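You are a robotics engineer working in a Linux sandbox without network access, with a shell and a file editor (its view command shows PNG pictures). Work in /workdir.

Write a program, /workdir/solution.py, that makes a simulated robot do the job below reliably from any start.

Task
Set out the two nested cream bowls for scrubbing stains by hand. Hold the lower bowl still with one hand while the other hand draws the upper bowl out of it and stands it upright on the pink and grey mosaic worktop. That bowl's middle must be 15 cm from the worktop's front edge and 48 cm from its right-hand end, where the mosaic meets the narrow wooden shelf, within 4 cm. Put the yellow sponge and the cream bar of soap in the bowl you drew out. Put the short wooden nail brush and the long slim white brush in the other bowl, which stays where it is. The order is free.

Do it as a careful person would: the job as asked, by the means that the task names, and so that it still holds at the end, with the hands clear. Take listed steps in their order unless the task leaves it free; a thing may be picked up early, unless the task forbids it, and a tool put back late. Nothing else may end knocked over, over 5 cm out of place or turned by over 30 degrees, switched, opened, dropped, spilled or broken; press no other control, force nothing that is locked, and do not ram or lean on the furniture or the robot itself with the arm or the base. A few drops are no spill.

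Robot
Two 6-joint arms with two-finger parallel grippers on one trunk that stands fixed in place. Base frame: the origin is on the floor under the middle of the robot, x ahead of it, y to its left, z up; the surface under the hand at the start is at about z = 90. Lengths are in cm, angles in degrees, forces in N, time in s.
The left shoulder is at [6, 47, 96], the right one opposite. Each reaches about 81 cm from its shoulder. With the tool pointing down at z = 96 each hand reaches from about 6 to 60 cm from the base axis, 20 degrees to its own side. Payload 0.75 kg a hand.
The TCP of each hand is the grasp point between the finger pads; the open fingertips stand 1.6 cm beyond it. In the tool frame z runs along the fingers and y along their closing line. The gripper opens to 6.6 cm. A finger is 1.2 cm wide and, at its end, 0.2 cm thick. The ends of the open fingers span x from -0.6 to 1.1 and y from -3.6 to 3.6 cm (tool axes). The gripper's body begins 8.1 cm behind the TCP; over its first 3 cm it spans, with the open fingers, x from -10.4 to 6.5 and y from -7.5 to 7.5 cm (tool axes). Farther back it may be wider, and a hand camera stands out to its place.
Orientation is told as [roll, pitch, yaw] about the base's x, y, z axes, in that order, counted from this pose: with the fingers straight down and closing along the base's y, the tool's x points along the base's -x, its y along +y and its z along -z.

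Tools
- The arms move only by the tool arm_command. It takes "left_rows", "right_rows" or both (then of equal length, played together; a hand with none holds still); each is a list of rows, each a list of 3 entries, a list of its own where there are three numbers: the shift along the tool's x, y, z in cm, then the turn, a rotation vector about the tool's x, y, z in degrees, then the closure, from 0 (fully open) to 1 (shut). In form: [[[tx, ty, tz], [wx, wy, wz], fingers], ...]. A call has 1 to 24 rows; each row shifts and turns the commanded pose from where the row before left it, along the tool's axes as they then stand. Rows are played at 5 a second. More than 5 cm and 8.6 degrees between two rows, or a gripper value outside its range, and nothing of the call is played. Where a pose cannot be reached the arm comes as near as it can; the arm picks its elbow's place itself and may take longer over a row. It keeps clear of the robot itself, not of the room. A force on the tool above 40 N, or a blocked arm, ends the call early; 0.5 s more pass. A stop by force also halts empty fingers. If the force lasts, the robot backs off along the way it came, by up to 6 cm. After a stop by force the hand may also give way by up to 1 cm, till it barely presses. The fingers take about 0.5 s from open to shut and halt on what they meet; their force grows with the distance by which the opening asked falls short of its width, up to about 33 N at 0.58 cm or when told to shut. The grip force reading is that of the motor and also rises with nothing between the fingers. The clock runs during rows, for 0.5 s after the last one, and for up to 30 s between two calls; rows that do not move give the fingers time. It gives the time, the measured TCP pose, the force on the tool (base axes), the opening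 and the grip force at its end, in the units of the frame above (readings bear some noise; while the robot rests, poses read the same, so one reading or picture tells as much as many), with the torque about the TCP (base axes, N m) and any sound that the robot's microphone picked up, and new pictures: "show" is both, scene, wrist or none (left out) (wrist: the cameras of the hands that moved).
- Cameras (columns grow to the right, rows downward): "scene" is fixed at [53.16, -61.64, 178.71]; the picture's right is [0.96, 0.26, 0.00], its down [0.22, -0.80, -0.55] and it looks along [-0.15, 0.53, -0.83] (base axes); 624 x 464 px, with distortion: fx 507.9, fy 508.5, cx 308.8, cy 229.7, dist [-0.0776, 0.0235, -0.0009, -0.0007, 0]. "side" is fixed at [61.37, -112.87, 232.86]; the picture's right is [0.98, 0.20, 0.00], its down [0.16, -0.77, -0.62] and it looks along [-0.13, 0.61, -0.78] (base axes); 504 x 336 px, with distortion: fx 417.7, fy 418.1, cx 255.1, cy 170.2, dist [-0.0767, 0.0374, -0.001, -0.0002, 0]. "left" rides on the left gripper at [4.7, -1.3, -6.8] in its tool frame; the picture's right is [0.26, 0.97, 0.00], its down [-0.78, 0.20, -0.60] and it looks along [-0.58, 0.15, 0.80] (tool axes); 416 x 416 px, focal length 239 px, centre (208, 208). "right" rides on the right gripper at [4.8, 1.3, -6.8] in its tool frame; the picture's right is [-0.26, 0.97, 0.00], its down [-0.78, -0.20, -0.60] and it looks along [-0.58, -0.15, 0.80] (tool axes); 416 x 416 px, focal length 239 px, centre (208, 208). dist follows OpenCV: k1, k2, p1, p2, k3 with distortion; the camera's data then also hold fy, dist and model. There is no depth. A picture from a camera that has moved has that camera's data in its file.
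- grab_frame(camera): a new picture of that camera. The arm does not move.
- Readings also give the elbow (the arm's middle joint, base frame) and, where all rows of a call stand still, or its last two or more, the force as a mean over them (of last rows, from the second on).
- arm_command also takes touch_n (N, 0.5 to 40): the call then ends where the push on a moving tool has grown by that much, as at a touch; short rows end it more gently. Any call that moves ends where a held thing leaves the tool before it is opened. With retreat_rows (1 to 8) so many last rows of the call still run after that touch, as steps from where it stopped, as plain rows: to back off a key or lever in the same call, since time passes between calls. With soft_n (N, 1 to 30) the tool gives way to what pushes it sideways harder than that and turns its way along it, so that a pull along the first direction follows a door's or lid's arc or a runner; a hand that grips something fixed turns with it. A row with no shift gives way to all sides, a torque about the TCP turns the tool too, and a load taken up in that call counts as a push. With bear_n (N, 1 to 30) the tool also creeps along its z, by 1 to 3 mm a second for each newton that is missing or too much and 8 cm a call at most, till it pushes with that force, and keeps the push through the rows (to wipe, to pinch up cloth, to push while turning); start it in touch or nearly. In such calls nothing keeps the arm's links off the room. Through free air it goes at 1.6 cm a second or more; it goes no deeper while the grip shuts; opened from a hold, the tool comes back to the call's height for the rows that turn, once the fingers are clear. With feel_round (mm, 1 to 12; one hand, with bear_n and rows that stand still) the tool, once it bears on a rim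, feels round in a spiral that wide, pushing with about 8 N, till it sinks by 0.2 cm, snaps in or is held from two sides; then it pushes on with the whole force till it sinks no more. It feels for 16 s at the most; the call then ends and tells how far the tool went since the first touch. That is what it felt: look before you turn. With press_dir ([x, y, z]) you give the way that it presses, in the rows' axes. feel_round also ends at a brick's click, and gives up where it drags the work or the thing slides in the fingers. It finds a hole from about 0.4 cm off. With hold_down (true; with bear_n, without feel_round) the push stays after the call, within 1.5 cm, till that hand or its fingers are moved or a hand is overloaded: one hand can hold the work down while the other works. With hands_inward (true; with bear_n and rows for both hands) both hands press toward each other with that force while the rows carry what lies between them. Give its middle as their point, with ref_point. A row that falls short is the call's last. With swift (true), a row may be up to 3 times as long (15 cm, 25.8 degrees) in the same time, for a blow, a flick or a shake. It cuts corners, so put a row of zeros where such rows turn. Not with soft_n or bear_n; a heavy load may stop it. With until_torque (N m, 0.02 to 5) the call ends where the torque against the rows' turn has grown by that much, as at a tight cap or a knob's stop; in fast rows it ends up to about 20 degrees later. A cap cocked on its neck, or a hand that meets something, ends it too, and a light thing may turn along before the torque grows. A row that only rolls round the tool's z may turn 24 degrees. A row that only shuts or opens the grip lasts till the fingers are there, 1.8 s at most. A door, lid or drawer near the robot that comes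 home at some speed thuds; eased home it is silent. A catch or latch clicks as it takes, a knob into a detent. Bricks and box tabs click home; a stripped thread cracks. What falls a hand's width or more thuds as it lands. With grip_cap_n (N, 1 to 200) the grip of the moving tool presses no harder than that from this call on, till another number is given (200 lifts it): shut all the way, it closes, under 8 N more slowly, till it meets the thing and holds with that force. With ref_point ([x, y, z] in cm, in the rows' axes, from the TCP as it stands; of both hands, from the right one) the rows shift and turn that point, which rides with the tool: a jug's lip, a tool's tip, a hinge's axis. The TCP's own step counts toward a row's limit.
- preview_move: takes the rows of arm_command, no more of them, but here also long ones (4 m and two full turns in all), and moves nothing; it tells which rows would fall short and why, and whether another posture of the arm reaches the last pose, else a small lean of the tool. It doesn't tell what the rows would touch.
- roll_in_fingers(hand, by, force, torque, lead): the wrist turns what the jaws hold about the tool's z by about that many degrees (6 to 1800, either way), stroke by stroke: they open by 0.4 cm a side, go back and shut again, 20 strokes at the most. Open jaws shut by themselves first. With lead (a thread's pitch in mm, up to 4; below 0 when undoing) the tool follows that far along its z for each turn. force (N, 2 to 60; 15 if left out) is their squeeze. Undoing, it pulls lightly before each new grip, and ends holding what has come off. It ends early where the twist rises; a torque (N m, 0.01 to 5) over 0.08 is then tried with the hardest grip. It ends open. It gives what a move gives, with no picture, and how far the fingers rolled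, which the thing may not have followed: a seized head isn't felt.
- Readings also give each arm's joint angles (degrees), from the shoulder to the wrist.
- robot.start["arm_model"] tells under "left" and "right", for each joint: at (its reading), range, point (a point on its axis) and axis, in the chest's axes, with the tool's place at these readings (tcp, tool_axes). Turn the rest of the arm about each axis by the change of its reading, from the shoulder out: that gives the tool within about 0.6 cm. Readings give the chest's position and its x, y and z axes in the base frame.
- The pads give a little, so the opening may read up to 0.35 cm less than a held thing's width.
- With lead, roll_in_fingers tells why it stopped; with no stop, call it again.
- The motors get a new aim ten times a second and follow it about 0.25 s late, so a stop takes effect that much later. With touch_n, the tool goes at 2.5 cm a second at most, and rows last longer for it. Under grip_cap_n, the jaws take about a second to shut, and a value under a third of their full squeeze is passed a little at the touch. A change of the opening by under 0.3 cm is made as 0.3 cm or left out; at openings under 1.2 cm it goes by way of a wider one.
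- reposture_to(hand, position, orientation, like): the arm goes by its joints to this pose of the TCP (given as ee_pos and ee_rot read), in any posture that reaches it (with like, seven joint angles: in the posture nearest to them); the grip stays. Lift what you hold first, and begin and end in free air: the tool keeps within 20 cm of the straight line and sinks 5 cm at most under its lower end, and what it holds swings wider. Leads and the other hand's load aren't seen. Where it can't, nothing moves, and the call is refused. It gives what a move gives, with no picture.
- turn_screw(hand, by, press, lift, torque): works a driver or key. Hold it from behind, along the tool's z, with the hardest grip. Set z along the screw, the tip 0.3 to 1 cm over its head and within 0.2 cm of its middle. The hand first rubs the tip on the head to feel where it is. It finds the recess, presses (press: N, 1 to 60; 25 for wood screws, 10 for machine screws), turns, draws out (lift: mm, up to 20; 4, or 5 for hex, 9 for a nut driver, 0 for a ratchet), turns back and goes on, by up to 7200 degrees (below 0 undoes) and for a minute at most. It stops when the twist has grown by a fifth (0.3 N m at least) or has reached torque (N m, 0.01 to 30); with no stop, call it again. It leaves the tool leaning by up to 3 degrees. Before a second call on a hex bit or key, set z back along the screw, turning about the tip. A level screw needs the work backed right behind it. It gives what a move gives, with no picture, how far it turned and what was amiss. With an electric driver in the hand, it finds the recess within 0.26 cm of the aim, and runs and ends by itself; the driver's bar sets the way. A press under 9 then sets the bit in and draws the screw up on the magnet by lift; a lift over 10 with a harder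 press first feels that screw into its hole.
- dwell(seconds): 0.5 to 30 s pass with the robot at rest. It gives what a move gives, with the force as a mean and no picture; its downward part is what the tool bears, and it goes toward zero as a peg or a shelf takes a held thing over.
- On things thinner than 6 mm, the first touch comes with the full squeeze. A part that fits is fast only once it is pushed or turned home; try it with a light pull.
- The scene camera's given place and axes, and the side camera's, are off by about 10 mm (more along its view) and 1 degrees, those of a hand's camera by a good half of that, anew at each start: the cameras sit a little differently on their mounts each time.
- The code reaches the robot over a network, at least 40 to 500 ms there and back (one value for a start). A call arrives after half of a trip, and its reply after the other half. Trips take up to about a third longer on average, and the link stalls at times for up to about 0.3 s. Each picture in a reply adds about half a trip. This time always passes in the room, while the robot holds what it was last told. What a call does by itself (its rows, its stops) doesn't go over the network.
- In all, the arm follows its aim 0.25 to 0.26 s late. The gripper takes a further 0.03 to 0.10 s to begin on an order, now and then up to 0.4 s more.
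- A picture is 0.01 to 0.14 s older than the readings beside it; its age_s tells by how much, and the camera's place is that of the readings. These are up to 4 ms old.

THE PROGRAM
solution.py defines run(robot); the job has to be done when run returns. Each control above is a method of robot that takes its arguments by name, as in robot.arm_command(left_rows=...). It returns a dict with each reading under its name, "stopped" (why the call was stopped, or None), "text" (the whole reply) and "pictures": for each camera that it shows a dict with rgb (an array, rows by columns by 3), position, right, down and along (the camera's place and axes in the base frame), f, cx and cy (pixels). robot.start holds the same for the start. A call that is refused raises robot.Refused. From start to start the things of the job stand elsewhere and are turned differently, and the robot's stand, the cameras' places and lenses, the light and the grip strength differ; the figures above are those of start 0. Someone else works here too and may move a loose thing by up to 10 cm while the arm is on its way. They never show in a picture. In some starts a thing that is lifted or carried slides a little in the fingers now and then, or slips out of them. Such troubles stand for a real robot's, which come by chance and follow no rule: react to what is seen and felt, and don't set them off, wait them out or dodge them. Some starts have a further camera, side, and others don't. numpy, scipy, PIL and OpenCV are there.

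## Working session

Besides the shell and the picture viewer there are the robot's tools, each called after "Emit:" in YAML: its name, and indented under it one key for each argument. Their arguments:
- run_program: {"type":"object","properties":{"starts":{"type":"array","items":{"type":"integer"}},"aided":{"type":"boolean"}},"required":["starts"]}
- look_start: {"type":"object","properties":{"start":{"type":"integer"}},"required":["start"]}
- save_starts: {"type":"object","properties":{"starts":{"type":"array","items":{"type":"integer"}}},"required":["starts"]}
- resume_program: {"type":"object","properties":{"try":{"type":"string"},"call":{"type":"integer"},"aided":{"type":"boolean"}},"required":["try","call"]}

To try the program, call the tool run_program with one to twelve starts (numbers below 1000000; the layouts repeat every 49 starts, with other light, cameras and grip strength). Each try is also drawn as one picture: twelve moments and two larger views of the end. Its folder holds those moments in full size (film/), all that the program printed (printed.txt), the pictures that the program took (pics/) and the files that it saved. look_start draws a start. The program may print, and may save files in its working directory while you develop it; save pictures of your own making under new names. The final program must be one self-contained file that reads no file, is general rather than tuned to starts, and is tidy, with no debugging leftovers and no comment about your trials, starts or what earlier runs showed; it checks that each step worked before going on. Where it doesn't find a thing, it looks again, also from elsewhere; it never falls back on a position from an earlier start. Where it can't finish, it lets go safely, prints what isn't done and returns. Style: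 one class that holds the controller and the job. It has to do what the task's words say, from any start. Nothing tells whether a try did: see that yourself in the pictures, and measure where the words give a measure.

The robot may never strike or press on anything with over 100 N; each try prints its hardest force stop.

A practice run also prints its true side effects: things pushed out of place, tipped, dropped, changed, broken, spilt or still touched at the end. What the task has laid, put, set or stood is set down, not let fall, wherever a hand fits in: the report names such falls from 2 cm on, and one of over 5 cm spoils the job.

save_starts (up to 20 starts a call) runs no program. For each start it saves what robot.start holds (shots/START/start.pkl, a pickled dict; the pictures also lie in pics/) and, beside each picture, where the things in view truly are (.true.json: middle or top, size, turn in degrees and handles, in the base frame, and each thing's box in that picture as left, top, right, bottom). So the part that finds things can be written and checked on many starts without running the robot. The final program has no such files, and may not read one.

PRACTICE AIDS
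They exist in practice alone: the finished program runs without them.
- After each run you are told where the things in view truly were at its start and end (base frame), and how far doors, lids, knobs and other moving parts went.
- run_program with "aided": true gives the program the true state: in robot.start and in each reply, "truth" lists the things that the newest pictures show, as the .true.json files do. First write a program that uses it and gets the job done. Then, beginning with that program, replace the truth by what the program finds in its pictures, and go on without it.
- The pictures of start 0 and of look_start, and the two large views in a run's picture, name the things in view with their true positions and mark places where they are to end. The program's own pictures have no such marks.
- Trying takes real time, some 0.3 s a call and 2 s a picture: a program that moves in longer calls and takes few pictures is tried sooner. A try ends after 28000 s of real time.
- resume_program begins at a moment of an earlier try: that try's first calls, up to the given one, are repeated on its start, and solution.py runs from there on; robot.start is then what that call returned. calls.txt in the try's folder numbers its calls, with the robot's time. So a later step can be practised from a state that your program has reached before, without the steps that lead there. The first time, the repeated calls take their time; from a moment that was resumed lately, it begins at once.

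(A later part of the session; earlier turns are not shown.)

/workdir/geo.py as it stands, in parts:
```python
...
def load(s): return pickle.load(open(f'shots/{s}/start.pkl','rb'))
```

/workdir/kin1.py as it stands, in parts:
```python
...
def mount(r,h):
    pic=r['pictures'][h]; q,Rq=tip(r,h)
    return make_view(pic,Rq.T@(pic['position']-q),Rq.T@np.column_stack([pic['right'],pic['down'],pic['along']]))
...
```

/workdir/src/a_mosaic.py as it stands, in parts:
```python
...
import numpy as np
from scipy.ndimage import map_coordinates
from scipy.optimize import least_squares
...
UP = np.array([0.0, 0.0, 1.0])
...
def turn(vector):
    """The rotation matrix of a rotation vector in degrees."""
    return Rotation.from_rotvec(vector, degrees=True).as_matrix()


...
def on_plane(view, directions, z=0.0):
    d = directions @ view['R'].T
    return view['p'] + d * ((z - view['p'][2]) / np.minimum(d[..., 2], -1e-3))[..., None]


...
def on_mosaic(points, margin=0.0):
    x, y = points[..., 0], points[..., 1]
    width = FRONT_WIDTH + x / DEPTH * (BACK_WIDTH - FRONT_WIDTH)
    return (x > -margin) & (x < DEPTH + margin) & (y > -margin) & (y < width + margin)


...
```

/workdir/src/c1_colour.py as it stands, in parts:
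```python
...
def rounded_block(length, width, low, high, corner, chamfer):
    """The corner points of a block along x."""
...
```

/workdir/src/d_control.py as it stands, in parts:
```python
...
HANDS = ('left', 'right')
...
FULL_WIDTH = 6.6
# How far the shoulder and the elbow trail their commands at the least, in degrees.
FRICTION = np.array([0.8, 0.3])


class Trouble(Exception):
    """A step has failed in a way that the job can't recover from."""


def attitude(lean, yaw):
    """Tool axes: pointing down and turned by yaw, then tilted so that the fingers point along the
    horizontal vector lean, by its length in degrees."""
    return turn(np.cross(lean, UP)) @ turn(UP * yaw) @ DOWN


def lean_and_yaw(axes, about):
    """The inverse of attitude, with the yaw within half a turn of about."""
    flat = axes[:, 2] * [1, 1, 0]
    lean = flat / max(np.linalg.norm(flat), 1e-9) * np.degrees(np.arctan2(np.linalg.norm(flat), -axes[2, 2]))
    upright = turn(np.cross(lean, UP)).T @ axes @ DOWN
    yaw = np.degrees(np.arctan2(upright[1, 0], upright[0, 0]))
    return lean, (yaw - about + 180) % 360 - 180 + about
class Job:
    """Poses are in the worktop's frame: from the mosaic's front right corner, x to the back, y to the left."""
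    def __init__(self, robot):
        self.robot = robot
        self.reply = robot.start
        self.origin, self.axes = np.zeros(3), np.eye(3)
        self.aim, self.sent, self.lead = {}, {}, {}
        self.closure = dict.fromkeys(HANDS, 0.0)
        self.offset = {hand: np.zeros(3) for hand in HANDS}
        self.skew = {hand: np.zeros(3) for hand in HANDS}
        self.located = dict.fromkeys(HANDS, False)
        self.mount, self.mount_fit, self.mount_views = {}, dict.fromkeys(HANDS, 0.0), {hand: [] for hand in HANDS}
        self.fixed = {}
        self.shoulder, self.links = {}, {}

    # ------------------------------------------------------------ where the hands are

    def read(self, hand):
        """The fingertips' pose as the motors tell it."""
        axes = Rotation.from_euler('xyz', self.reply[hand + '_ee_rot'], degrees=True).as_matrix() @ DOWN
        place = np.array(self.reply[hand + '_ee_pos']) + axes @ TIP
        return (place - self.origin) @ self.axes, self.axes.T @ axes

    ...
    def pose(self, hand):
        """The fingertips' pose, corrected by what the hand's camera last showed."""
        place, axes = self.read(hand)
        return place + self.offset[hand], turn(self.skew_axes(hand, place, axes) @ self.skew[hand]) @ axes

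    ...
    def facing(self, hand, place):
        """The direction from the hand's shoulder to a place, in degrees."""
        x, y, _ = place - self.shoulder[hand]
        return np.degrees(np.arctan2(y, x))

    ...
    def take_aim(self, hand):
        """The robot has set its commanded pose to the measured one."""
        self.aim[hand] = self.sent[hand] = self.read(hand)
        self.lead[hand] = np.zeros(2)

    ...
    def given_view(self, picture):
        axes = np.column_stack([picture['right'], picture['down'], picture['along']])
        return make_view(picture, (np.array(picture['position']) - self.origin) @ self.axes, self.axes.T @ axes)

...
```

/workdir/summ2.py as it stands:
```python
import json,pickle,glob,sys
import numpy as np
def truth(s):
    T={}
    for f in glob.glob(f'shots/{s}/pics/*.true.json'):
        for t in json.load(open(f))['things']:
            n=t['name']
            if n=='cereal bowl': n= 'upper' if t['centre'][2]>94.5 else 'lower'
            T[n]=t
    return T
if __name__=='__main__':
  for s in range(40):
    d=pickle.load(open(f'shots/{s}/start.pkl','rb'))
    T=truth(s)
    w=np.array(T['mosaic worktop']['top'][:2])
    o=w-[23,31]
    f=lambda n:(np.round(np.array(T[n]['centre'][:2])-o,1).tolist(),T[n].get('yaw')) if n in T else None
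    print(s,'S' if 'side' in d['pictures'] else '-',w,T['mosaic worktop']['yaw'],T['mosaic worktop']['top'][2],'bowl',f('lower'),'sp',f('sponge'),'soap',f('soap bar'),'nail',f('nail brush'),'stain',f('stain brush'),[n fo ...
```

View /workdir/runs/010_start0/film.png

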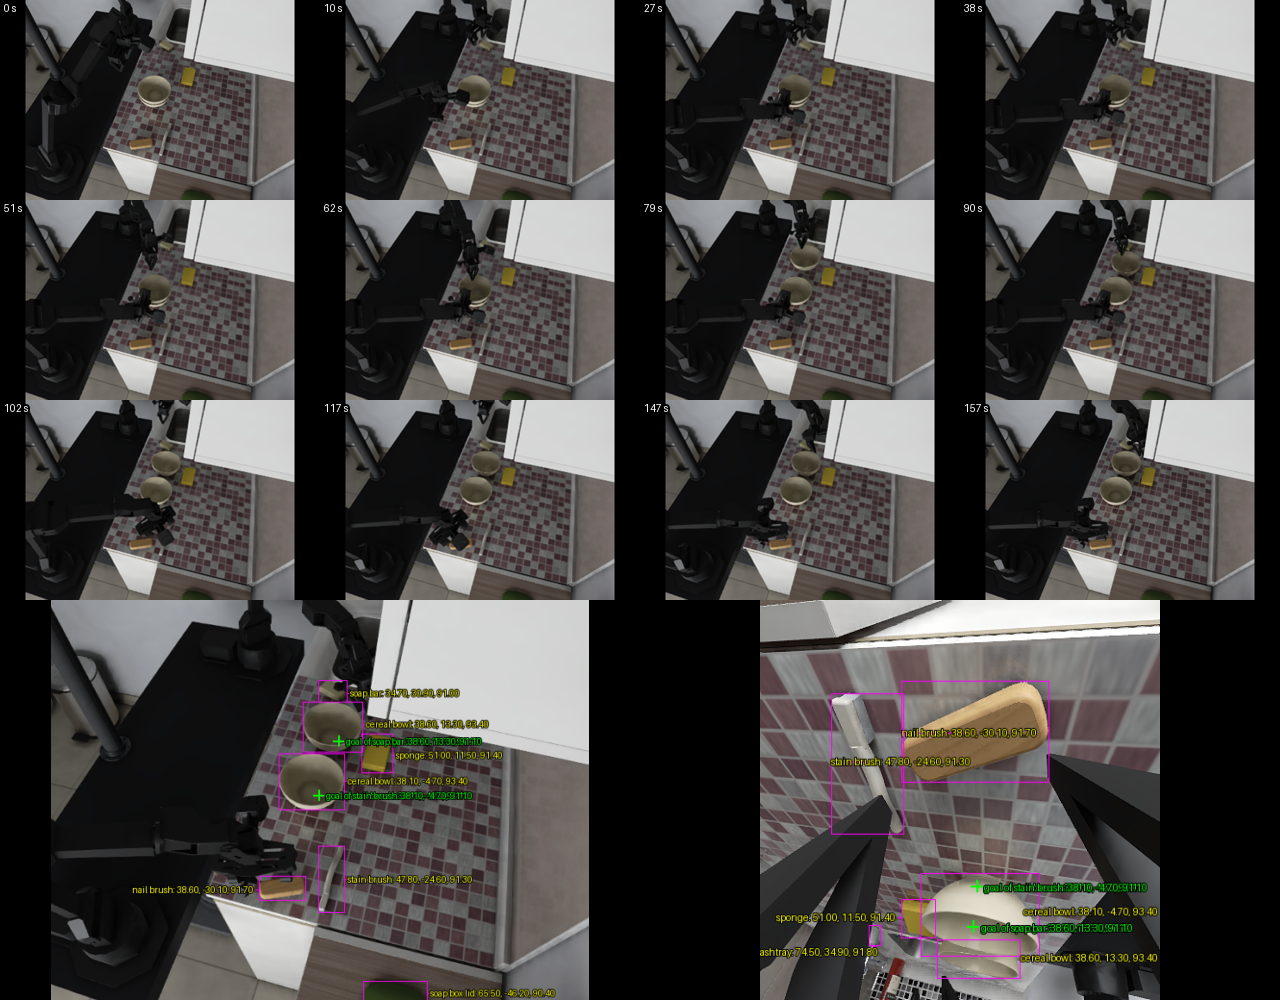

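```bash
cd /workdir && cat > src/c2_room.py <<'EOF'


# ---------------------------------------------------------------- room to move

BOWLS = ('lower bowl', 'upper bowl')
SIZES = {'sponge': np.array([8.7, 5.8, 2.8]), 'soap': np.array([7.4, 4.6, 2.0]),
         'nail brush': np.array([9.5, 3.6, 3.4]), 'white brush': np.array([15.6, 1.9, 2.6])}
# A bowl's inside as radius and height.
HOLLOW = np.array([[0, 0.95], [3.3, 1.05], [4.25, 1.5], [4.86, 2], [5.38, 2.5], [5.8, 3], [6.13, 3.5], [6.4, 4],
                   [6.8, 5], [7.05, 6.1], [RIM_RADIUS - WALL, RIM_HEIGHT], [RIM_RADIUS, RIM_HEIGHT]])
# Cuts through a finger: how far behind its tip, from and to which x, and how thick.
FINGER_CUTS = np.array([[0, -0.5, 0.5, 0.2], [2.6, -1.44, 1.0, 1.24], [5, -2.3, 1.5, 2.3], [7, -2.8, 2.0, 4.0],
                        [9.7, -2.8, 2.0, 4.2]])


def box_points(*spans):
    return np.stack(np.meshgrid(*spans), -1).reshape(-1, 3)


def bowl_distances():
    """The distance from a bowl's wall, in steps of 0.05 over the radius and the height (from -8)."""
    wall = np.zeros((320, 480), np.uint8)
    cv2.fillPoly(wall, [((np.vstack([[0, 0], PROFILE, HOLLOW[::-1]]) + [0, 8]) * 20).round().astype(np.int32)[:, ::-1]], 1)
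    return (distance_transform_edt(1 - wall) - distance_transform_edt(wall)) / 20


def skin(kind):
    """Points spread over a thing's surface."""
    if kind in BOWLS:
        return BOWL[::3]
    if kind == 'white brush':
        x = np.arange(-7.8, 4, 0.3)
        line = np.column_stack([x, np.interp(x, *HANDLE.T[:2]), np.interp(x, *HANDLE.T[::2])])
        handle = line[:, None] + [[0, -0.6, 0], [0, 0, -0.55], [0, 0.6, 0]]
        return np.vstack([handle.reshape(-1, 3), box_points(np.linspace(4, 7.8, 8), [-0.65, 0.65], [0.1, 2.0])])
    length, width, height = SIZES[kind]
    underside = box_points(np.linspace(-1, 1, 7) * (length / 2 - 1), np.linspace(-1, 1, 5) * (width / 2 - 0.3), [0])
    return np.vstack([rounded_block(length, width, 0, height, 0.7, 0.25), underside])


BOWL_DISTANCES = bowl_distances()
SKINS = {name: skin(name) for name in (*BOWLS, *SIZES)}


def gripper_points(width):
    """Points on a gripper that is this far open, in the frame of its fingertips."""
    behind = np.arange(0, 9.6, 0.5)
    low, high, thick = (np.interp(behind, FINGER_CUTS[:, 0], column)[:, None] for column in FINGER_CUTS.T[1:])
    across, outward = np.array([[0, 0.5, 1, 0, 1, 0, 0.25, 0.5, 0.75, 1], [0, 0, 0, 0.5, 0.5, 1, 1, 1, 1, 1]])
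    x, y = low + across * (high - low), width / 2 + outward * thick
    finger = np.stack([x, y, 0 * x - behind[:, None]], -1).reshape(-1, 3)
    body = box_points(np.linspace(-10.8, 6.1, 10), np.linspace(-7.5, 7.5, 8), [-9.7, -12.7])
    camera = box_points([2.4, 4.4, 6.4], [-3, -1, 1, 3], [-7.0])
    return np.vstack([finger, finger * [1, -1, 1], body, camera])


def placed(points, pose):
    return points @ pose[1].T + pose[0]


def distance(name, pose, points):
    """How far the points are from a thing; less than 0 inside it."""
    local = (points - pose[0]) @ pose[1]
    if name in BOWLS:
        radius, height = np.hypot(local[..., 0], local[..., 1]), local[..., 2] + 8
        return BOWL_DISTANCES[np.minimum(radius * 20, 319).astype(int), np.clip(height * 20, 0, 479).astype(int)]
    excess = abs(local - UP * SIZES[name][2] / 2) - SIZES[name] / 2
    return np.linalg.norm(np.maximum(excess, 0), axis=-1) + np.minimum(excess.max(-1), 0)


def top(name, pose, points):
    """The height of a level thing's upper surface at these points, or 0 beside it."""
    local = (points - pose[0]) @ pose[1]
    if name in BOWLS:
        radius = np.hypot(local[..., 0], local[..., 1])
        return (np.interp(radius, *HOLLOW.T) + pose[0][2]) * (radius < RIM_RADIUS + 0.1)
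    return (SIZES[name][2] + pose[0][2]) * np.all(abs(local[..., :2]) < SIZES[name][:2] / 2 + 0.2, -1)
EOF
sed -i 's/from scipy.ndimage import map_coordinates/from scipy.ndimage import distance_transform_edt, map_coordinates/' src/a_mosaic.py
python - <<'EOF'
import pickle,numpy as np
# sag against reach, from the logs
import sys
for run in ('008_start0','010_start0'):
    L=pickle.load(open(f'runs/{run}/log.pkl','rb'))
    print(run,len(L),L[1][2].keys())
print(L[0][2]['arm_model']['left'])
EOF
cat fric.py | head -40; ls runs/009_start1 runs/009_start1/pics | head -40
```

```text
008_start0 171 dict_keys(['stopped', 'text', 'clock', 'left_ee_pos', 'left_ee_rot', 'left_wrist_force', 'left_torque', 'left_gripper_width', 'left_grasp_force', 'left_joint angles', 'left_elbow', 'right_ee_pos', 'right_ee_rot', 'right_wrist_force', 'right_torque', 'right_gripper_width', 'right_grasp_force', 'right_joint angles', 'right_elbow', "right joints allow a turn about the tool's z of", 'chest position', 'chest axes', 'truth', 'pictures'])
010_start0 119 dict_keys(['stopped', 'text', 'clock', 'left_ee_pos', 'left_ee_rot', 'left_wrist_force', 'left_torque', 'left_gripper_width', 'left_grasp_force', 'left_joint angles', 'left_elbow', 'right_ee_pos', 'right_ee_rot', 'right_wrist_force', 'right_torque', 'right_gripper_width', 'right_grasp_force', 'right_joint angles', 'right_elbow', "left joints allow a turn about the tool's z of", 'chest position', 'chest axes', 'truth', 'pictures'])
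{'at': [0.12, -17.98, 0.0, 85.77, -0.04, 112.6, 0.12], 'range': [[-175.0, 175.0], [-104.0, 70.0], [0.0, 0.0], [2.0, 178.0], [-175.0, 175.0], [-105.0, 126.0], [-175.0, 175.0]], 'point': [[6.0, 47.0, -4.81], [6.0, 47.0, 0.0], [6.0, 47.0, 0.0], [2.4, 47.01, 30.37], [20.92, 46.97, 37.93], [30.17, 46.95, 41.72], [30.1, 46.95, 31.24]], 'axis': [[0.0, 0.0, -1.0], [0.0022, 1.0, 0.0], [0.0, 0.0, 0.0], [0.0022, 1.0, 0.0], [-0.9258, 0.002, -0.3781], [0.0019, 1.0, 0.0007], [0.0067, -0.0007, 1.0]], 'slides': [False, False, False, False, False, False, False], 'tcp': [30.05, 46.96, 21.74], 'tool_axes': [[-1.0, -0.0011, 0.0059], [-0.0011, 1.0, 0.0007], [-0.0059, 0.0007, -1.0]]}
import pickle,sys,numpy as np
from scipy.spatial.transform import Rotation as Ro
np.set_printoptions(precision=2,suppress=True,linewidth=200)
DOWN=np.diag([-1.,1,-1])
def turn(v): return Ro.from_rotvec(v,degrees=True).as_matrix()
def fk(m,q):
    R=np.eye(3);t=np.zeros(3);ax=[];pt=[]
    for a,p,q0,qq in zip(m['axis'],m['point'],m['at'],q):
        a=np.array(a,float);p=np.array(p); ax.append(R@a);pt.append(R@p+t)
        T=turn(a*(qq-q0)); t=R@(p-T@p)+t; R=R@T
    P=R@np.array(m['tcp'])+t
    J=np.array([np.r_[np.radians(np.cross(a,P-p)),a] for a,p in zip(ax,pt)]).T
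    return P,R@np.array(m['tool_axes']).T,J
def rd(r,h): return np.array(r[h+'_ee_pos']),Ro.from_euler('xyz',r[h+'_ee_rot'],degrees=True).as_matrix()@DOWN
ID=[0,1,3,4,5,6]
def lags(L,h):
    S=L[0][2]; m=S['arm_model'][h]; P,R=rd(S,h); q0=np.array(S[h+'_joint angles'])[ID]; out=[]
    for n,(name,k,r) in enumerate(L):
        if name!='arm_command' or h+'_rows' not in k: continue
        for s,w,c in k[h+'_rows']: P=P+R@s; R=R@turn(w)
        p,Rr=rd(r,h)
        if r['stopped']: P,R=p,Rr
        q=np.array(r[h+'_joint angles']); Pm,Rm,J=fk(m,q)
        e=np.r_[P-p,Ro.from_matrix(R@Rr.T).as_rotvec(degrees=True)]
        d=np.linalg.solve(J[:,ID],e)
        out.append((n,q[ID],q[ID]-q0,d,len(k[h+'_rows']),p-Pm-S['chest position'])); q0=q[ID]
    return out
if __name__=='__main__':
    L=pickle.load(open(sys.argv[1],'rb')); h=sys.argv[2]
    print(L[0][2]['arm_model'][h])
    for o in lags(L,h)[int(sys.argv[3]):int(sys.argv[4])]: print(o[0],o[1].round(1),'dq',o[2],'lag',o[3],o[4])
runs/009_start1:
calls.txt
film
film.png
pics
printed.txt
solution.py

runs/009_start1/pics:
000_left.json
000_left.png
000_right.json
000_right.png
000_scene.json
000_scene.png
000_side.json
000_side.png
```

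```bash
cd /workdir && cat > src/e_plan.py <<'EOF'

    # ------------------------------------------------------------ planning

    def room(self, points, without=()):
        """The least distance of the points from the things."""
        return min([distance(name, pose, points).min() for name, pose in self.things.items() if name not in without],
                   default=9.0)

    def safe_height(self):
        """At this height hands and loads pass over everything."""
        return max(self.things[name][0][2] for name in BOWLS) + RIM_HEIGHT + 1.8

    def outlook(self, hand, place, axes):
        """The share of the hand camera's picture that the mosaic fills."""
        view = {'p': place + axes @ self.mount[hand]['p'], 'R': axes @ self.mount[hand]['R']}
        return on_mosaic(on_plane(view, SIGHT_LINES)).mean()

    def effort(self, hand, place, axes):
        strain = self.strain(hand, place, axes)
        return strain ** 2 + 20 * max(0, strain - 0.75) ** 2

    def crowding(self, pose, width, without):
        """What it costs that a gripper comes near things or the worktop."""
        points = placed(gripper_points(width), pose)
        room = min(self.room(points, without), points[:, 2].min() + 0.7)
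        return 4 * max(0, 0.9 - room) ** 2 + 30 * max(0, 0.25 - room)

    def way_out(self, hand, pose, width, name, held_at):
        """The cheapest straight way between a hand's pose and the safe height, with or without the thing that
        lies at held_at: its cost and its upper end."""
        place, axes = pose
        load = placed(SKINS[name], held_at)
        rise = self.safe_height() - min(load[:, 2].min(), placed(gripper_points(width), pose)[:, 2].min())
        ways = []
        for share in (0, 0.5, 1):
            shift = rise * (UP + share * (axes[:, 2] / axes[2, 2] - UP))
            cost = self.effort(hand, place + shift, axes) / 2
            for part in (0.2, 0.45):
                cost += self.crowding((place + part * shift, axes), width, [name]) / 2
                cost += 4 * max(0, 0.4 - self.room(load + part * shift, [name]))
            ways.append((cost, (place + shift, axes)))
        return min(ways, key=lambda way: way[0])

    def grasps(self, hand, name):
        """Good ways to take a thing by its long sides."""
        size, (height, tip_height, openings, offsets, _) = SIZES[name], GRIPS[name]
        found = []
        for flip, along, across, offset in product((0, 180), range(-40, 41, 10), (0, -8, 8, -16, 16, -24, 24), offsets):
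            middle = np.array([offset, np.interp(offset, *HANDLE.T[:2]) * (name == 'white brush'), height])
            lean = np.array([along, across, 0.0])
            axes = attitude(lean, flip)
            lowest = tip_height + 0.5 * abs(axes[2, 0]) + size[1] / 2 * abs(axes[2, 1])
            bite = (height - lowest) / -axes[2, 2]
            pose = placed(middle + bite * axes[:, 2], self.things[name]), self.things[name][1] @ axes
            cost = (along / 60) ** 2 + (across / 16) ** 2 + (offset / 3) ** 2 + self.effort(hand, *pose)
            if cost < 8:
                square = attitude(lean * [1, 0, 0], flip)
                found.append(Grasp(cost + 8 * max(0, 0.5 - self.outlook(hand, pose[0] + 4 * UP, pose[1])),
                                   pose, openings[0], (middle + bite * square[:, 2], square), None))
        for grasp in sorted(found, key=lambda grasp: grasp.cost)[:150]:
            extra, opening = min((self.crowding(grasp.pose, opening, [name]) + (openings[0] - opening) / 3, opening)
                                 for opening in openings)
            if grasp.cost + extra < 10:
                way_cost, above = self.way_out(hand, grasp.pose, opening, name, self.things[name])
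                yield grasp._replace(cost=grasp.cost + extra + way_cost, opening=opening, above=above)

    def resting_height(self, name, points):
        """How far a thing's points have to rise to rest on the others or on the worktop."""
        floor = np.max([top(other, pose, points) for other, pose in self.things.items() if other != name], 0)
        return (floor - points[..., 2]).max(-1)

    def spots_in(self, bowl, name):
        """Poses in which a thing rests in a bowl, each with a cost that grows with the way it may still sink."""
        pitches, sides = LAYINGS[name]
        spots = []
        for yaw, pitch in product(range(0, 360, 10 if name == 'white brush' else 15), pitches):
            axes = turn(UP * yaw) @ turn([0, pitch, 0])
            middle = axes[:, 2] * SIZES[name][2] / 2
            shifts = box_points(np.arange(-2.4, 2.5, 0.3) if pitch else [0], sides, [0]).reshape(len(sides), -1, 3)
            places = shifts @ turn(UP * yaw).T + (self.things[bowl][0] - middle) * [1, 1, 0]
            heights = self.resting_height(name, places[:, :, None] + SKINS[name] @ axes.T)
            for row, height in zip(places, heights):
                spots.append((height.min() + middle[2], (row[height.argmin()] + UP * height.min(), axes)))
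        lowest = min(height for height, _ in spots)
        return [((height - lowest) ** 2 + (height - lowest), pose) for height, pose in spots if height < lowest + 1.6]

    def spots_aside(self, name):
        """Free places on the worktop near where a thing was."""
        start, axes = self.things[name]
        spots = []
        for shift, yaw in product(box_points(*[np.arange(-15, 16, 3.0)] * 2, [0]), (0, -40, 40)):
            pose = start * [1, 1, 0] + shift, turn(UP * yaw) @ axes
            points = placed(SKINS[name], pose)
            if (on_mosaic(points, -1).all() and self.room(points, [name]) > 2
                    and np.linalg.norm(points[:, :2] - GOAL[:2], axis=1).min() > RIM_RADIUS + 3):
                spots.append((np.linalg.norm(shift) / 10, pose))
        return spots

    def release(self, hand, name, grip, spots):
        """The best of the spots for a thing in which the hand has the pose grip."""
        width = min(SIZES[name][1] + 0.5, FULL_WIDTH)
        found = []
        for cost, spot in spots:
            pose = placed(grip[0], spot), spot[1] @ grip[1]
            found.append(Release(cost + self.effort(hand, *pose), pose, width, spot, None))
        found = sorted(found, key=lambda option: option.cost)[:40]
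        found = sorted((option._replace(cost=option.cost + self.crowding(option.pose, width, [name])
                                        + 4 * max(0, 0.4 - self.outlook(hand, option.pose[0] + 8 * UP, option.pose[1])))
                        for option in found), key=lambda option: option.cost)[:6]
        ways = [self.way_out(hand, option.pose, width, name, option.spot) for option in found]
        return min((option._replace(cost=option.cost + cost, above=above) for option, (cost, above) in zip(found, ways)),
                   key=lambda option: option.cost)

    def choose_grasp(self, hand, name, spots):
        """The grasp with which a thing is best taken and laid on one of the spots."""
        grasps, tried = [], set()
        for grasp in sorted(self.grasps(hand, name), key=lambda grasp: grasp.cost):
            key = tuple(np.r_[grasp.grip[0][0], grasp.grip[1].ravel()].round(1))
            if key not in tried and len(tried) < 16:
                tried.add(key)
                grasps.append(grasp._replace(cost=grasp.cost + self.release(hand, name, grasp.grip, spots).cost))
        return min(grasps, key=lambda grasp: grasp.cost, default=None)
EOF
python - <<'EOF'
import re
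s=open('/workdir/src/a_mosaic.py').read()
if 'namedtuple' not in s:
    s="from collections import namedtuple\nfrom functools import lru_cache\nfrom itertools import product\n\n"+s
    open('/workdir/src/a_mosaic.py','w').write(s)
s=open('/workdir/src/c2_room.py').read()
s=s.replace("def gripper_points(width):","@lru_cache\ndef gripper_points(width):")
open('/workdir/src/c2_room.py','w').write(s)
s=open('/workdir/src/d_control.py').read()
s=s.replace('''FRICTION = np.array([0.8, 0.3])
''','''FRICTION = np.array([0.8, 0.3])
SIGHT_LINES = box_points(np.linspace(-0.75, 0.75, 6), np.linspace(-0.75, 0.3, 5), [1])

GOAL = np.array([15.0, 48.0, 0.0])
# How each thing is taken: the heights of the grip's middle and of the fingertips, the openings, the places along
# the thing, and the force.
GRIPS = {'sponge': (1.6, 0.5, (6.6,), (0, -1.2, 1.2, -2.4, 2.4), 10),
         'soap': (1.1, 0.35, (6.6, 5.8), (0, -1, 1), 20),
         'nail brush': (2.4, 0.9, (6.0, 4.8), (0, -1.2, 1.2), 25),
         'white brush': (1.65, 0.5, (4.0, 3.0, 2.3), (0.8, -0.7, 2.3), 25)}
# How each thing may lie in a bowl: its slopes, and its distances from the bowl's middle. The long brush has to
# lean on the rim, beside the short one.
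LAYINGS = {'sponge': ((0, -12, 12), (0,)), 'soap': ((0, -12, 12), (0,)), 'nail brush': ((0, -12, 12), (-0.8, 0.8)),
           'white brush': ((-32, 32), (-4, -3.5, -3, -2.5, -2, 0, 2, 2.5, 3, 3.5, 4))}

# pose and above are the hand's poses at the thing and at the safe height; grip is the hand's pose in the thing's frame.
Grasp = namedtuple('Grasp', 'cost pose opening grip above')
Release = namedtuple('Release', 'cost pose opening spot above')
''')
s=s.replace("        self.shoulder, self.links = {}, {}\n","        self.shoulder, self.links = {}, {}\n        self.things = {}\n")
open('/workdir/src/d_control.py','w').write(s)
EOF
cat > offl.py <<'EOF'
import pickle,time,sys
from summ2 import truth
def load(*fs): return ''.join(open(f'src/{f}.py').read() for f in fs)
import os
exec(load(*[f for f in('a_mosaic','b_fingers','c1_colour','c2_room','d_control','d2_see','e_plan','f_draw','g_job') if os.path.exists(f'src/{f}.py')]))
np.set_printoptions(precision=1,suppress=True,linewidth=220)
class R: pass
NM={'sponge':('sponge',90),'soap':('soap bar',90),'nail brush':('nail brush',0),'white brush':('stain brush',90),'lower bowl':('lower',0),'upper bowl':('upper',0)}
def job(s):
    r=R(); r.start=pickle.load(open(f'shots/{s}/start.pkl','rb')); j=Job(r); T=truth(s); w=T['mosaic worktop']['top']; j.origin=np.array([w[0]-26,w[1]-34,90])
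    st=r.start
    for h in HANDS:
        m=st['arm_model'][h]; J=np.array([m['point'][1],m['point'][3],m['point'][5],m['tcp']]); j.shoulder[h]=np.array(st['chest position'])+J[0]-j.origin; j.links[h]=np.linalg.norm(np.diff(J,axis=0),axis=1); j.take_aim(h)
        v=j.given_view(st['pictures'][h]); p,A=j.read(h); j.mount[h]={**v,'p':(v['p']-p)@A,'R':A.T@v['R']}
    for n,(tn,dy) in NM.items():
        t=T[tn]; c=np.array(t['centre'])-j.origin; c[2]=2.5*(n=='upper bowl'); j.things[n]=c,turn(UP*(t.get('yaw',0)+dy))
    return j
EOF
cat > plan1.py <<'EOF'
from offl import *
def desc(j,h,p,n,w):
    l,y=lean_and_yaw(p[1],j.facing(h,p[0])); return 'lean %2.0f yaw %4.0f st %.2f room %.2f out %.2f'%(np.linalg.norm(l),y-j.facing(h,p[0]),j.strain(h,*p),min(9,j.room(placed(gripper_points(w),p),[n])),j.outlook(h,p[0]+4*UP,p[1]))
for s in map(int,sys.argv[2:]):
    j=job(s); j.things['upper bowl']=GOAL+[-1,0,0],np.eye(3)
    for h,n,b in(('left','soap','upper bowl'),('left','sponge','upper bowl'),('right','nail brush','lower bowl'),('right','white brush','lower bowl')):
        t=time.time(); sp=j.spots_in(b,n); t1=time.time(); g=j.choose_grasp(h,n,sp)
        if g is None: print(s,n,'NONE'); continue
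        r=j.release(h,n,g.grip,sp)
        if g.cost>float(sys.argv[1]): print(s,'%-11s cost %.1f (rel %.1f)'%(n,g.cost,r.cost),'off %4.1f w %.1f'%(g.grip[0][0],g.opening),desc(j,h,g.pose,n,g.opening),'%.2f |'%j.strain(h,*g.above),desc(j,h,r.pose,n,r.opening),'%.2f'%j.strain(h,*r.above),'z %.1f pitch %3.0f'%(r.spot[0][2],np.degrees(np.arcsin(-r.spot[1][2,0]))),((r.spot[0]-j.things[b][0])@r.spot[1][:,1]).round(1),'t %.1f %.1f'%(t1-t,time.time()-t1))
        j.things[n]=r.spot
EOF
python plan1.py 0 0 1 2 4 6
```

```text
0 soap        cost 0.4 (rel 0.4) off  0.0 w 6.6 lean  0 yaw    6 st 0.00 room 3.00 out 0.67 0.00 | lean  0 yaw  108 st 0.00 room 0.60 out 1.00 0.00 z 1.3 pitch  -0 0.0 t 0.0 1.0
0 sponge      cost 0.6 (rel 0.0) off -0.3 w 6.6 lean 31 yaw  129 st 0.00 room 0.94 out 1.00 0.43 | lean 30 yaw   78 st 0.00 room 0.79 out 0.90 0.00 z 3.3 pitch  -0 0.0 t 0.0 0.8
0 nail brush  cost 0.0 (rel 0.0) off  0.2 w 6.0 lean 10 yaw   -3 st 0.00 room 5.28 out 0.70 0.00 | lean 10 yaw  -36 st 0.00 room 1.74 out 1.00 0.00 z 2.1 pitch  -0 -0.8 t 0.0 1.1
0 white brush cost 0.2 (rel 0.1) off  1.0 w 4.0 lean 10 yaw   60 st 0.00 room 1.45 out 1.00 0.00 | lean 42 yaw  120 st 0.00 room 0.85 out 1.00 0.00 z 5.6 pitch -32 2.0 t 0.3 1.5
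1 soap        cost 0.3 (rel 0.0) off -0.1 w 6.6 lean 13 yaw   45 st 0.00 room 1.46 out 0.80 0.00 | lean 10 yaw  -68 st 0.00 room 0.90 out 0.90 0.00 z 1.3 pitch  -0 0.0 t 0.0 0.9
1 sponge      cost 1.0 (rel 0.2) off -0.3 w 6.6 lean 41 yaw  -48 st 0.16 room 0.91 out 0.73 0.32 | lean 28 yaw   21 st 0.00 room 1.06 out 0.80 0.00 z 3.5 pitch -12 -0.0 t 0.0 0.8
1 white brush cost 0.2 (rel 0.1) off  1.0 w 4.0 lean 10 yaw  -36 st 0.00 room 8.50 out 0.77 0.00 | lean 42 yaw  115 st 0.00 room 0.85 out 1.00 0.00 z 5.6 pitch -32 2.0 t 0.3 1.5
2 soap        cost 0.4 (rel 0.4) off  0.0 w 6.6 lean  0 yaw   34 st 0.00 room 4.15 out 0.73 0.00 | lean  0 yaw  -81 st 0.00 room 0.60 out 0.93 0.00 z 1.3 pitch  -0 0.0 t 0.0 1.0
2 sponge      cost 1.3 (rel 0.2) off -0.3 w 6.6 lean 41 yaw  -58 st 0.28 room 0.91 out 0.73 0.78 | lean 28 yaw    9 st 0.00 room 1.06 out 0.80 0.00 z 3.5 pitch -12 -0.0 t 0.0 0.8
2 nail brush  cost 0.1 (rel 0.0) off -0.5 w 6.0 lean 20 yaw   -7 st 0.00 room 8.50 out 0.60 0.00 | lean 20 yaw   -5 st 0.00 room 0.83 out 0.93 0.01 z 2.1 pitch  -0 0.8 t 0.0 1.1
2 white brush cost 0.2 (rel 0.1) off  1.0 w 4.0 lean 10 yaw   38 st 0.00 room 3.29 out 0.67 0.00 | lean 42 yaw  140 st 0.00 room 0.85 out 1.00 0.01 z 5.6 pitch -32 2.0 t 0.3 1.5
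4 soap        cost 0.4 (rel 0.4) off -0.1 w 6.6 lean 10 yaw   -2 st 0.00 room 2.24 out 0.80 0.00 | lean 10 yaw   17 st 0.00 room 0.60 out 1.00 0.00 z 1.3 pitch  -0 0.0 t 0.0 1.0
4 sponge      cost 2.7 (rel 0.2) off  1.7 w 6.6 lean 40 yaw  -52 st 0.39 room 0.35 out 0.73 0.31 | lean 28 yaw  -74 st 0.00 room 1.10 out 0.63 0.10 z 3.5 pitch -12 0.0 t 0.0 0.5
4 nail brush  cost 0.2 (rel 0.0) off -0.5 w 6.0 lean 20 yaw   17 st 0.16 room 1.88 out 0.93 0.23 | lean 20 yaw  -29 st 0.00 room 0.83 out 0.97 0.00 z 2.1 pitch  -0 0.8 t 0.0 1.0
4 white brush cost 0.2 (rel 0.1) off  1.0 w 4.0 lean 10 yaw  -33 st 0.00 room 8.12 out 0.67 0.00 | lean 42 yaw  -25 st 0.00 room 0.83 out 0.60 0.00 z 5.6 pitch -32 2.5 t 0.3 1.5
6 soap        cost 0.4 (rel 0.4) off -0.1 w 6.6 lean 10 yaw   29 st 0.00 room 2.35 out 0.80 0.00 | lean 10 yaw  -77 st 0.00 room 0.60 out 0.90 0.00 z 1.3 pitch  -0 0.0 t 0.0 0.9
6 sponge      cost 2.4 (rel 0.6) off  0.9 w 6.6 lean 41 yaw  125 st 0.52 room 1.32 out 1.00 0.90 | lean 28 yaw  104 st 0.00 room 1.46 out 0.83 0.00 z 3.8 pitch -12 0.0 t 0.0 0.7
6 nail brush  cost 0.2 (rel 0.0) off  0.5 w 6.0 lean 20 yaw   56 st 0.00 room 8.50 out 0.97 0.42 | lean 20 yaw  -30 st 0.00 room 0.83 out 0.93 0.00 z 2.1 pitch  -0 -0.8 t 0.0 1.1
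6 white brush cost 0.2 (rel 0.1) off  1.0 w 4.0 lean 10 yaw   89 st 0.00 room 3.47 out 0.87 0.00 | lean 42 yaw  135 st 0.00 room 0.87 out 1.00 0.00 z 5.6 pitch -32 2.5 t 0.3 1.5
```

```bash
cd /workdir && sed -i "s/np.arange(-2.4, 2.5, 0.3) if pitch else \[0\]/np.arange(-5, 5.1, 0.25) * abs(pitch) \/ 27 if pitch else [0]/" src/e_plan.py && sed -i "s/'white brush': ((-32, 32), (-4, -3.5, -3, -2.5, -2, 0, 2, 2.5, 3, 3.5, 4))/'white brush': ((-27, 27), (-4, -3.5, -3, -2.5, 0, 2.5, 3, 3.5, 4))/" src/d_control.py && python plan1.py 0 0 1 2 4 6 | grep white; python plan1.py 2 $(seq 0 39)
```

```text
0 white brush cost 0.9 (rel 0.8) off -0.9 w 4.0 lean 10 yaw -122 st 0.00 room 7.07 out 0.93 0.00 | lean 17 yaw  -23 st 0.00 room 0.52 out 0.97 0.23 z 4.8 pitch -27 3.0 t 0.5 1.3
1 white brush cost 0.8 (rel 0.6) off -1.1 w 4.0 lean 20 yaw  146 st 0.17 room 7.68 out 0.77 0.22 | lean  7 yaw  -20 st 0.00 room 0.58 out 1.00 0.28 z 4.8 pitch -27 3.0 t 0.5 1.3
2 white brush cost 1.7 (rel 1.6) off  1.2 w 4.0 lean 20 yaw   38 st 0.00 room 2.04 out 0.60 0.00 | lean 47 yaw  140 st 0.00 room 0.54 out 1.00 0.00 z 5.2 pitch -27 2.5 t 0.5 1.3
4 white brush cost 0.8 (rel 0.8) off -0.9 w 4.0 lean 10 yaw  -35 st 0.00 room 8.50 out 0.73 0.00 | lean 17 yaw  -16 st 0.00 room 0.52 out 0.97 0.00 z 4.8 pitch -27 3.0 t 0.5 1.3
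6 white brush cost 1.2 (rel 1.1) off -0.5 w 4.0 lean 10 yaw  -94 st 0.00 room 4.16 out 0.73 0.00 | lean 37 yaw  -27 st 0.00 room 0.46 out 0.70 0.00 z 4.9 pitch -27 3.5 t 0.5 1.3
3 white brush cost 2.1 (rel 2.0) off  0.6 w 4.0 lean 10 yaw  -45 st 0.00 room 7.03 out 0.80 0.00 | lean 37 yaw  -13 st 0.00 room 0.27 out 0.73 0.00 z 4.9 pitch  27 -3.0 t 0.5 1.4
4 sponge      cost 2.7 (rel 0.2) off  1.7 w 6.6 lean 40 yaw  -52 st 0.39 room 0.35 out 0.73 0.31 | lean 28 yaw  -73 st 0.00 room 1.16 out 0.63 0.11 z 3.5 pitch -12 -0.0 t 0.0 0.5
5 nail brush  cost 2.2 (rel 0.2) off -0.6 w 6.0 lean 43 yaw   71 st 0.68 room 4.98 out 0.67 0.41 | lean 28 yaw   -8 st 0.00 room 0.92 out 0.77 0.00 z 2.2 pitch -12 -0.8 t 0.1 0.8
6 sponge      cost 2.4 (rel 0.6) off  0.9 w 6.6 lean 41 yaw  125 st 0.52 room 1.32 out 1.00 0.90 | lean 28 yaw  104 st 0.00 room 1.48 out 0.83 0.00 z 3.8 pitch -12 0.0 t 0.0 0.7
7 sponge      cost 2.4 (rel 0.6) off  0.9 w 6.6 lean 41 yaw  125 st 0.52 room 1.32 out 1.00 0.90 | lean 28 yaw  104 st 0.00 room 1.48 out 0.83 0.00 z 3.8 pitch -12 0.0 t 0.0 0.7
14 sponge      cost 3.0 (rel 0.2) off  1.7 w 6.6 lean 40 yaw  -67 st 0.38 room 0.35 out 0.73 0.76 | lean 28 yaw    0 st 0.00 room 1.16 out 0.80 0.00 z 3.5 pitch -12 -0.0 t 0.0 0.4
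14 nail brush  cost 2.5 (rel 1.2) off -0.5 w 6.0 lean 34 yaw  -50 st 0.00 room 1.46 out 0.73 0.00 | lean 30 yaw   -5 st 0.75 room 0.70 out 0.77 0.86 z 2.1 pitch  -0 0.8 t 0.1 0.9
14 white brush cost 5.0 (rel 4.9) off -1.1 w 4.0 lean 20 yaw  -32 st 0.00 room 8.50 out 0.60 0.00 | lean 47 yaw    2 st 0.48 room 0.47 out 0.53 0.22 z 5.8 pitch  27 3.5 t 0.5 1.4
15 sponge      cost 2.4 (rel 0.6) off  0.9 w 6.6 lean 41 yaw  125 st 0.52 room 1.32 out 1.00 0.90 | lean 28 yaw  104 st 0.00 room 1.48 out 0.83 0.00 z 3.8 pitch -12 0.0 t 0.0 0.8
16 sponge      cost 2.4 (rel 0.6) off  0.9 w 6.6 lean 41 yaw  125 st 0.52 room 1.32 out 1.00 0.90 | lean 28 yaw  104 st 0.00 room 1.48 out 0.83 0.00 z 3.8 pitch -12 0.0 t 0.0 0.8
20 sponge      cost 2.4 (rel 0.6) off  0.9 w 6.6 lean 41 yaw  125 st 0.52 room 1.32 out 1.00 0.90 | lean 28 yaw  104 st 0.00 room 1.48 out 0.83 0.00 z 3.8 pitch -12 0.0 t 0.0 0.8
25 sponge      cost 2.4 (rel 0.6) off  0.9 w 6.6 lean 41 yaw  125 st 0.52 room 1.32 out 1.00 0.90 | lean 28 yaw  104 st 0.00 room 1.48 out 0.83 0.00 z 3.8 pitch -12 0.0 t 0.0 0.7
27 nail brush  cost 3.4 (rel 1.3) off  0.2 w 4.8 lean 40 yaw   44 st 0.85 room 0.74 out 0.73 0.50 | lean 28 yaw   -7 st 0.00 room 0.36 out 0.77 0.00 z 2.2 pitch -12 -0.8 t 0.1 0.3
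28 sponge      cost 2.8 (rel 0.3) off  1.7 w 6.6 lean 40 yaw  -52 st 0.40 room 0.35 out 0.73 0.31 | lean 28 yaw   78 st 0.00 room 1.16 out 0.70 0.35 z 3.5 pitch -12 0.0 t 0.0 0.5
30 sponge      cost 2.4 (rel 0.6) off  0.9 w 6.6 lean 41 yaw  125 st 0.52 room 1.32 out 1.00 0.90 | lean 28 yaw  104 st 0.00 room 1.48 out 0.83 0.00 z 3.8 pitch -12 0.0 t 0.0 0.7
```

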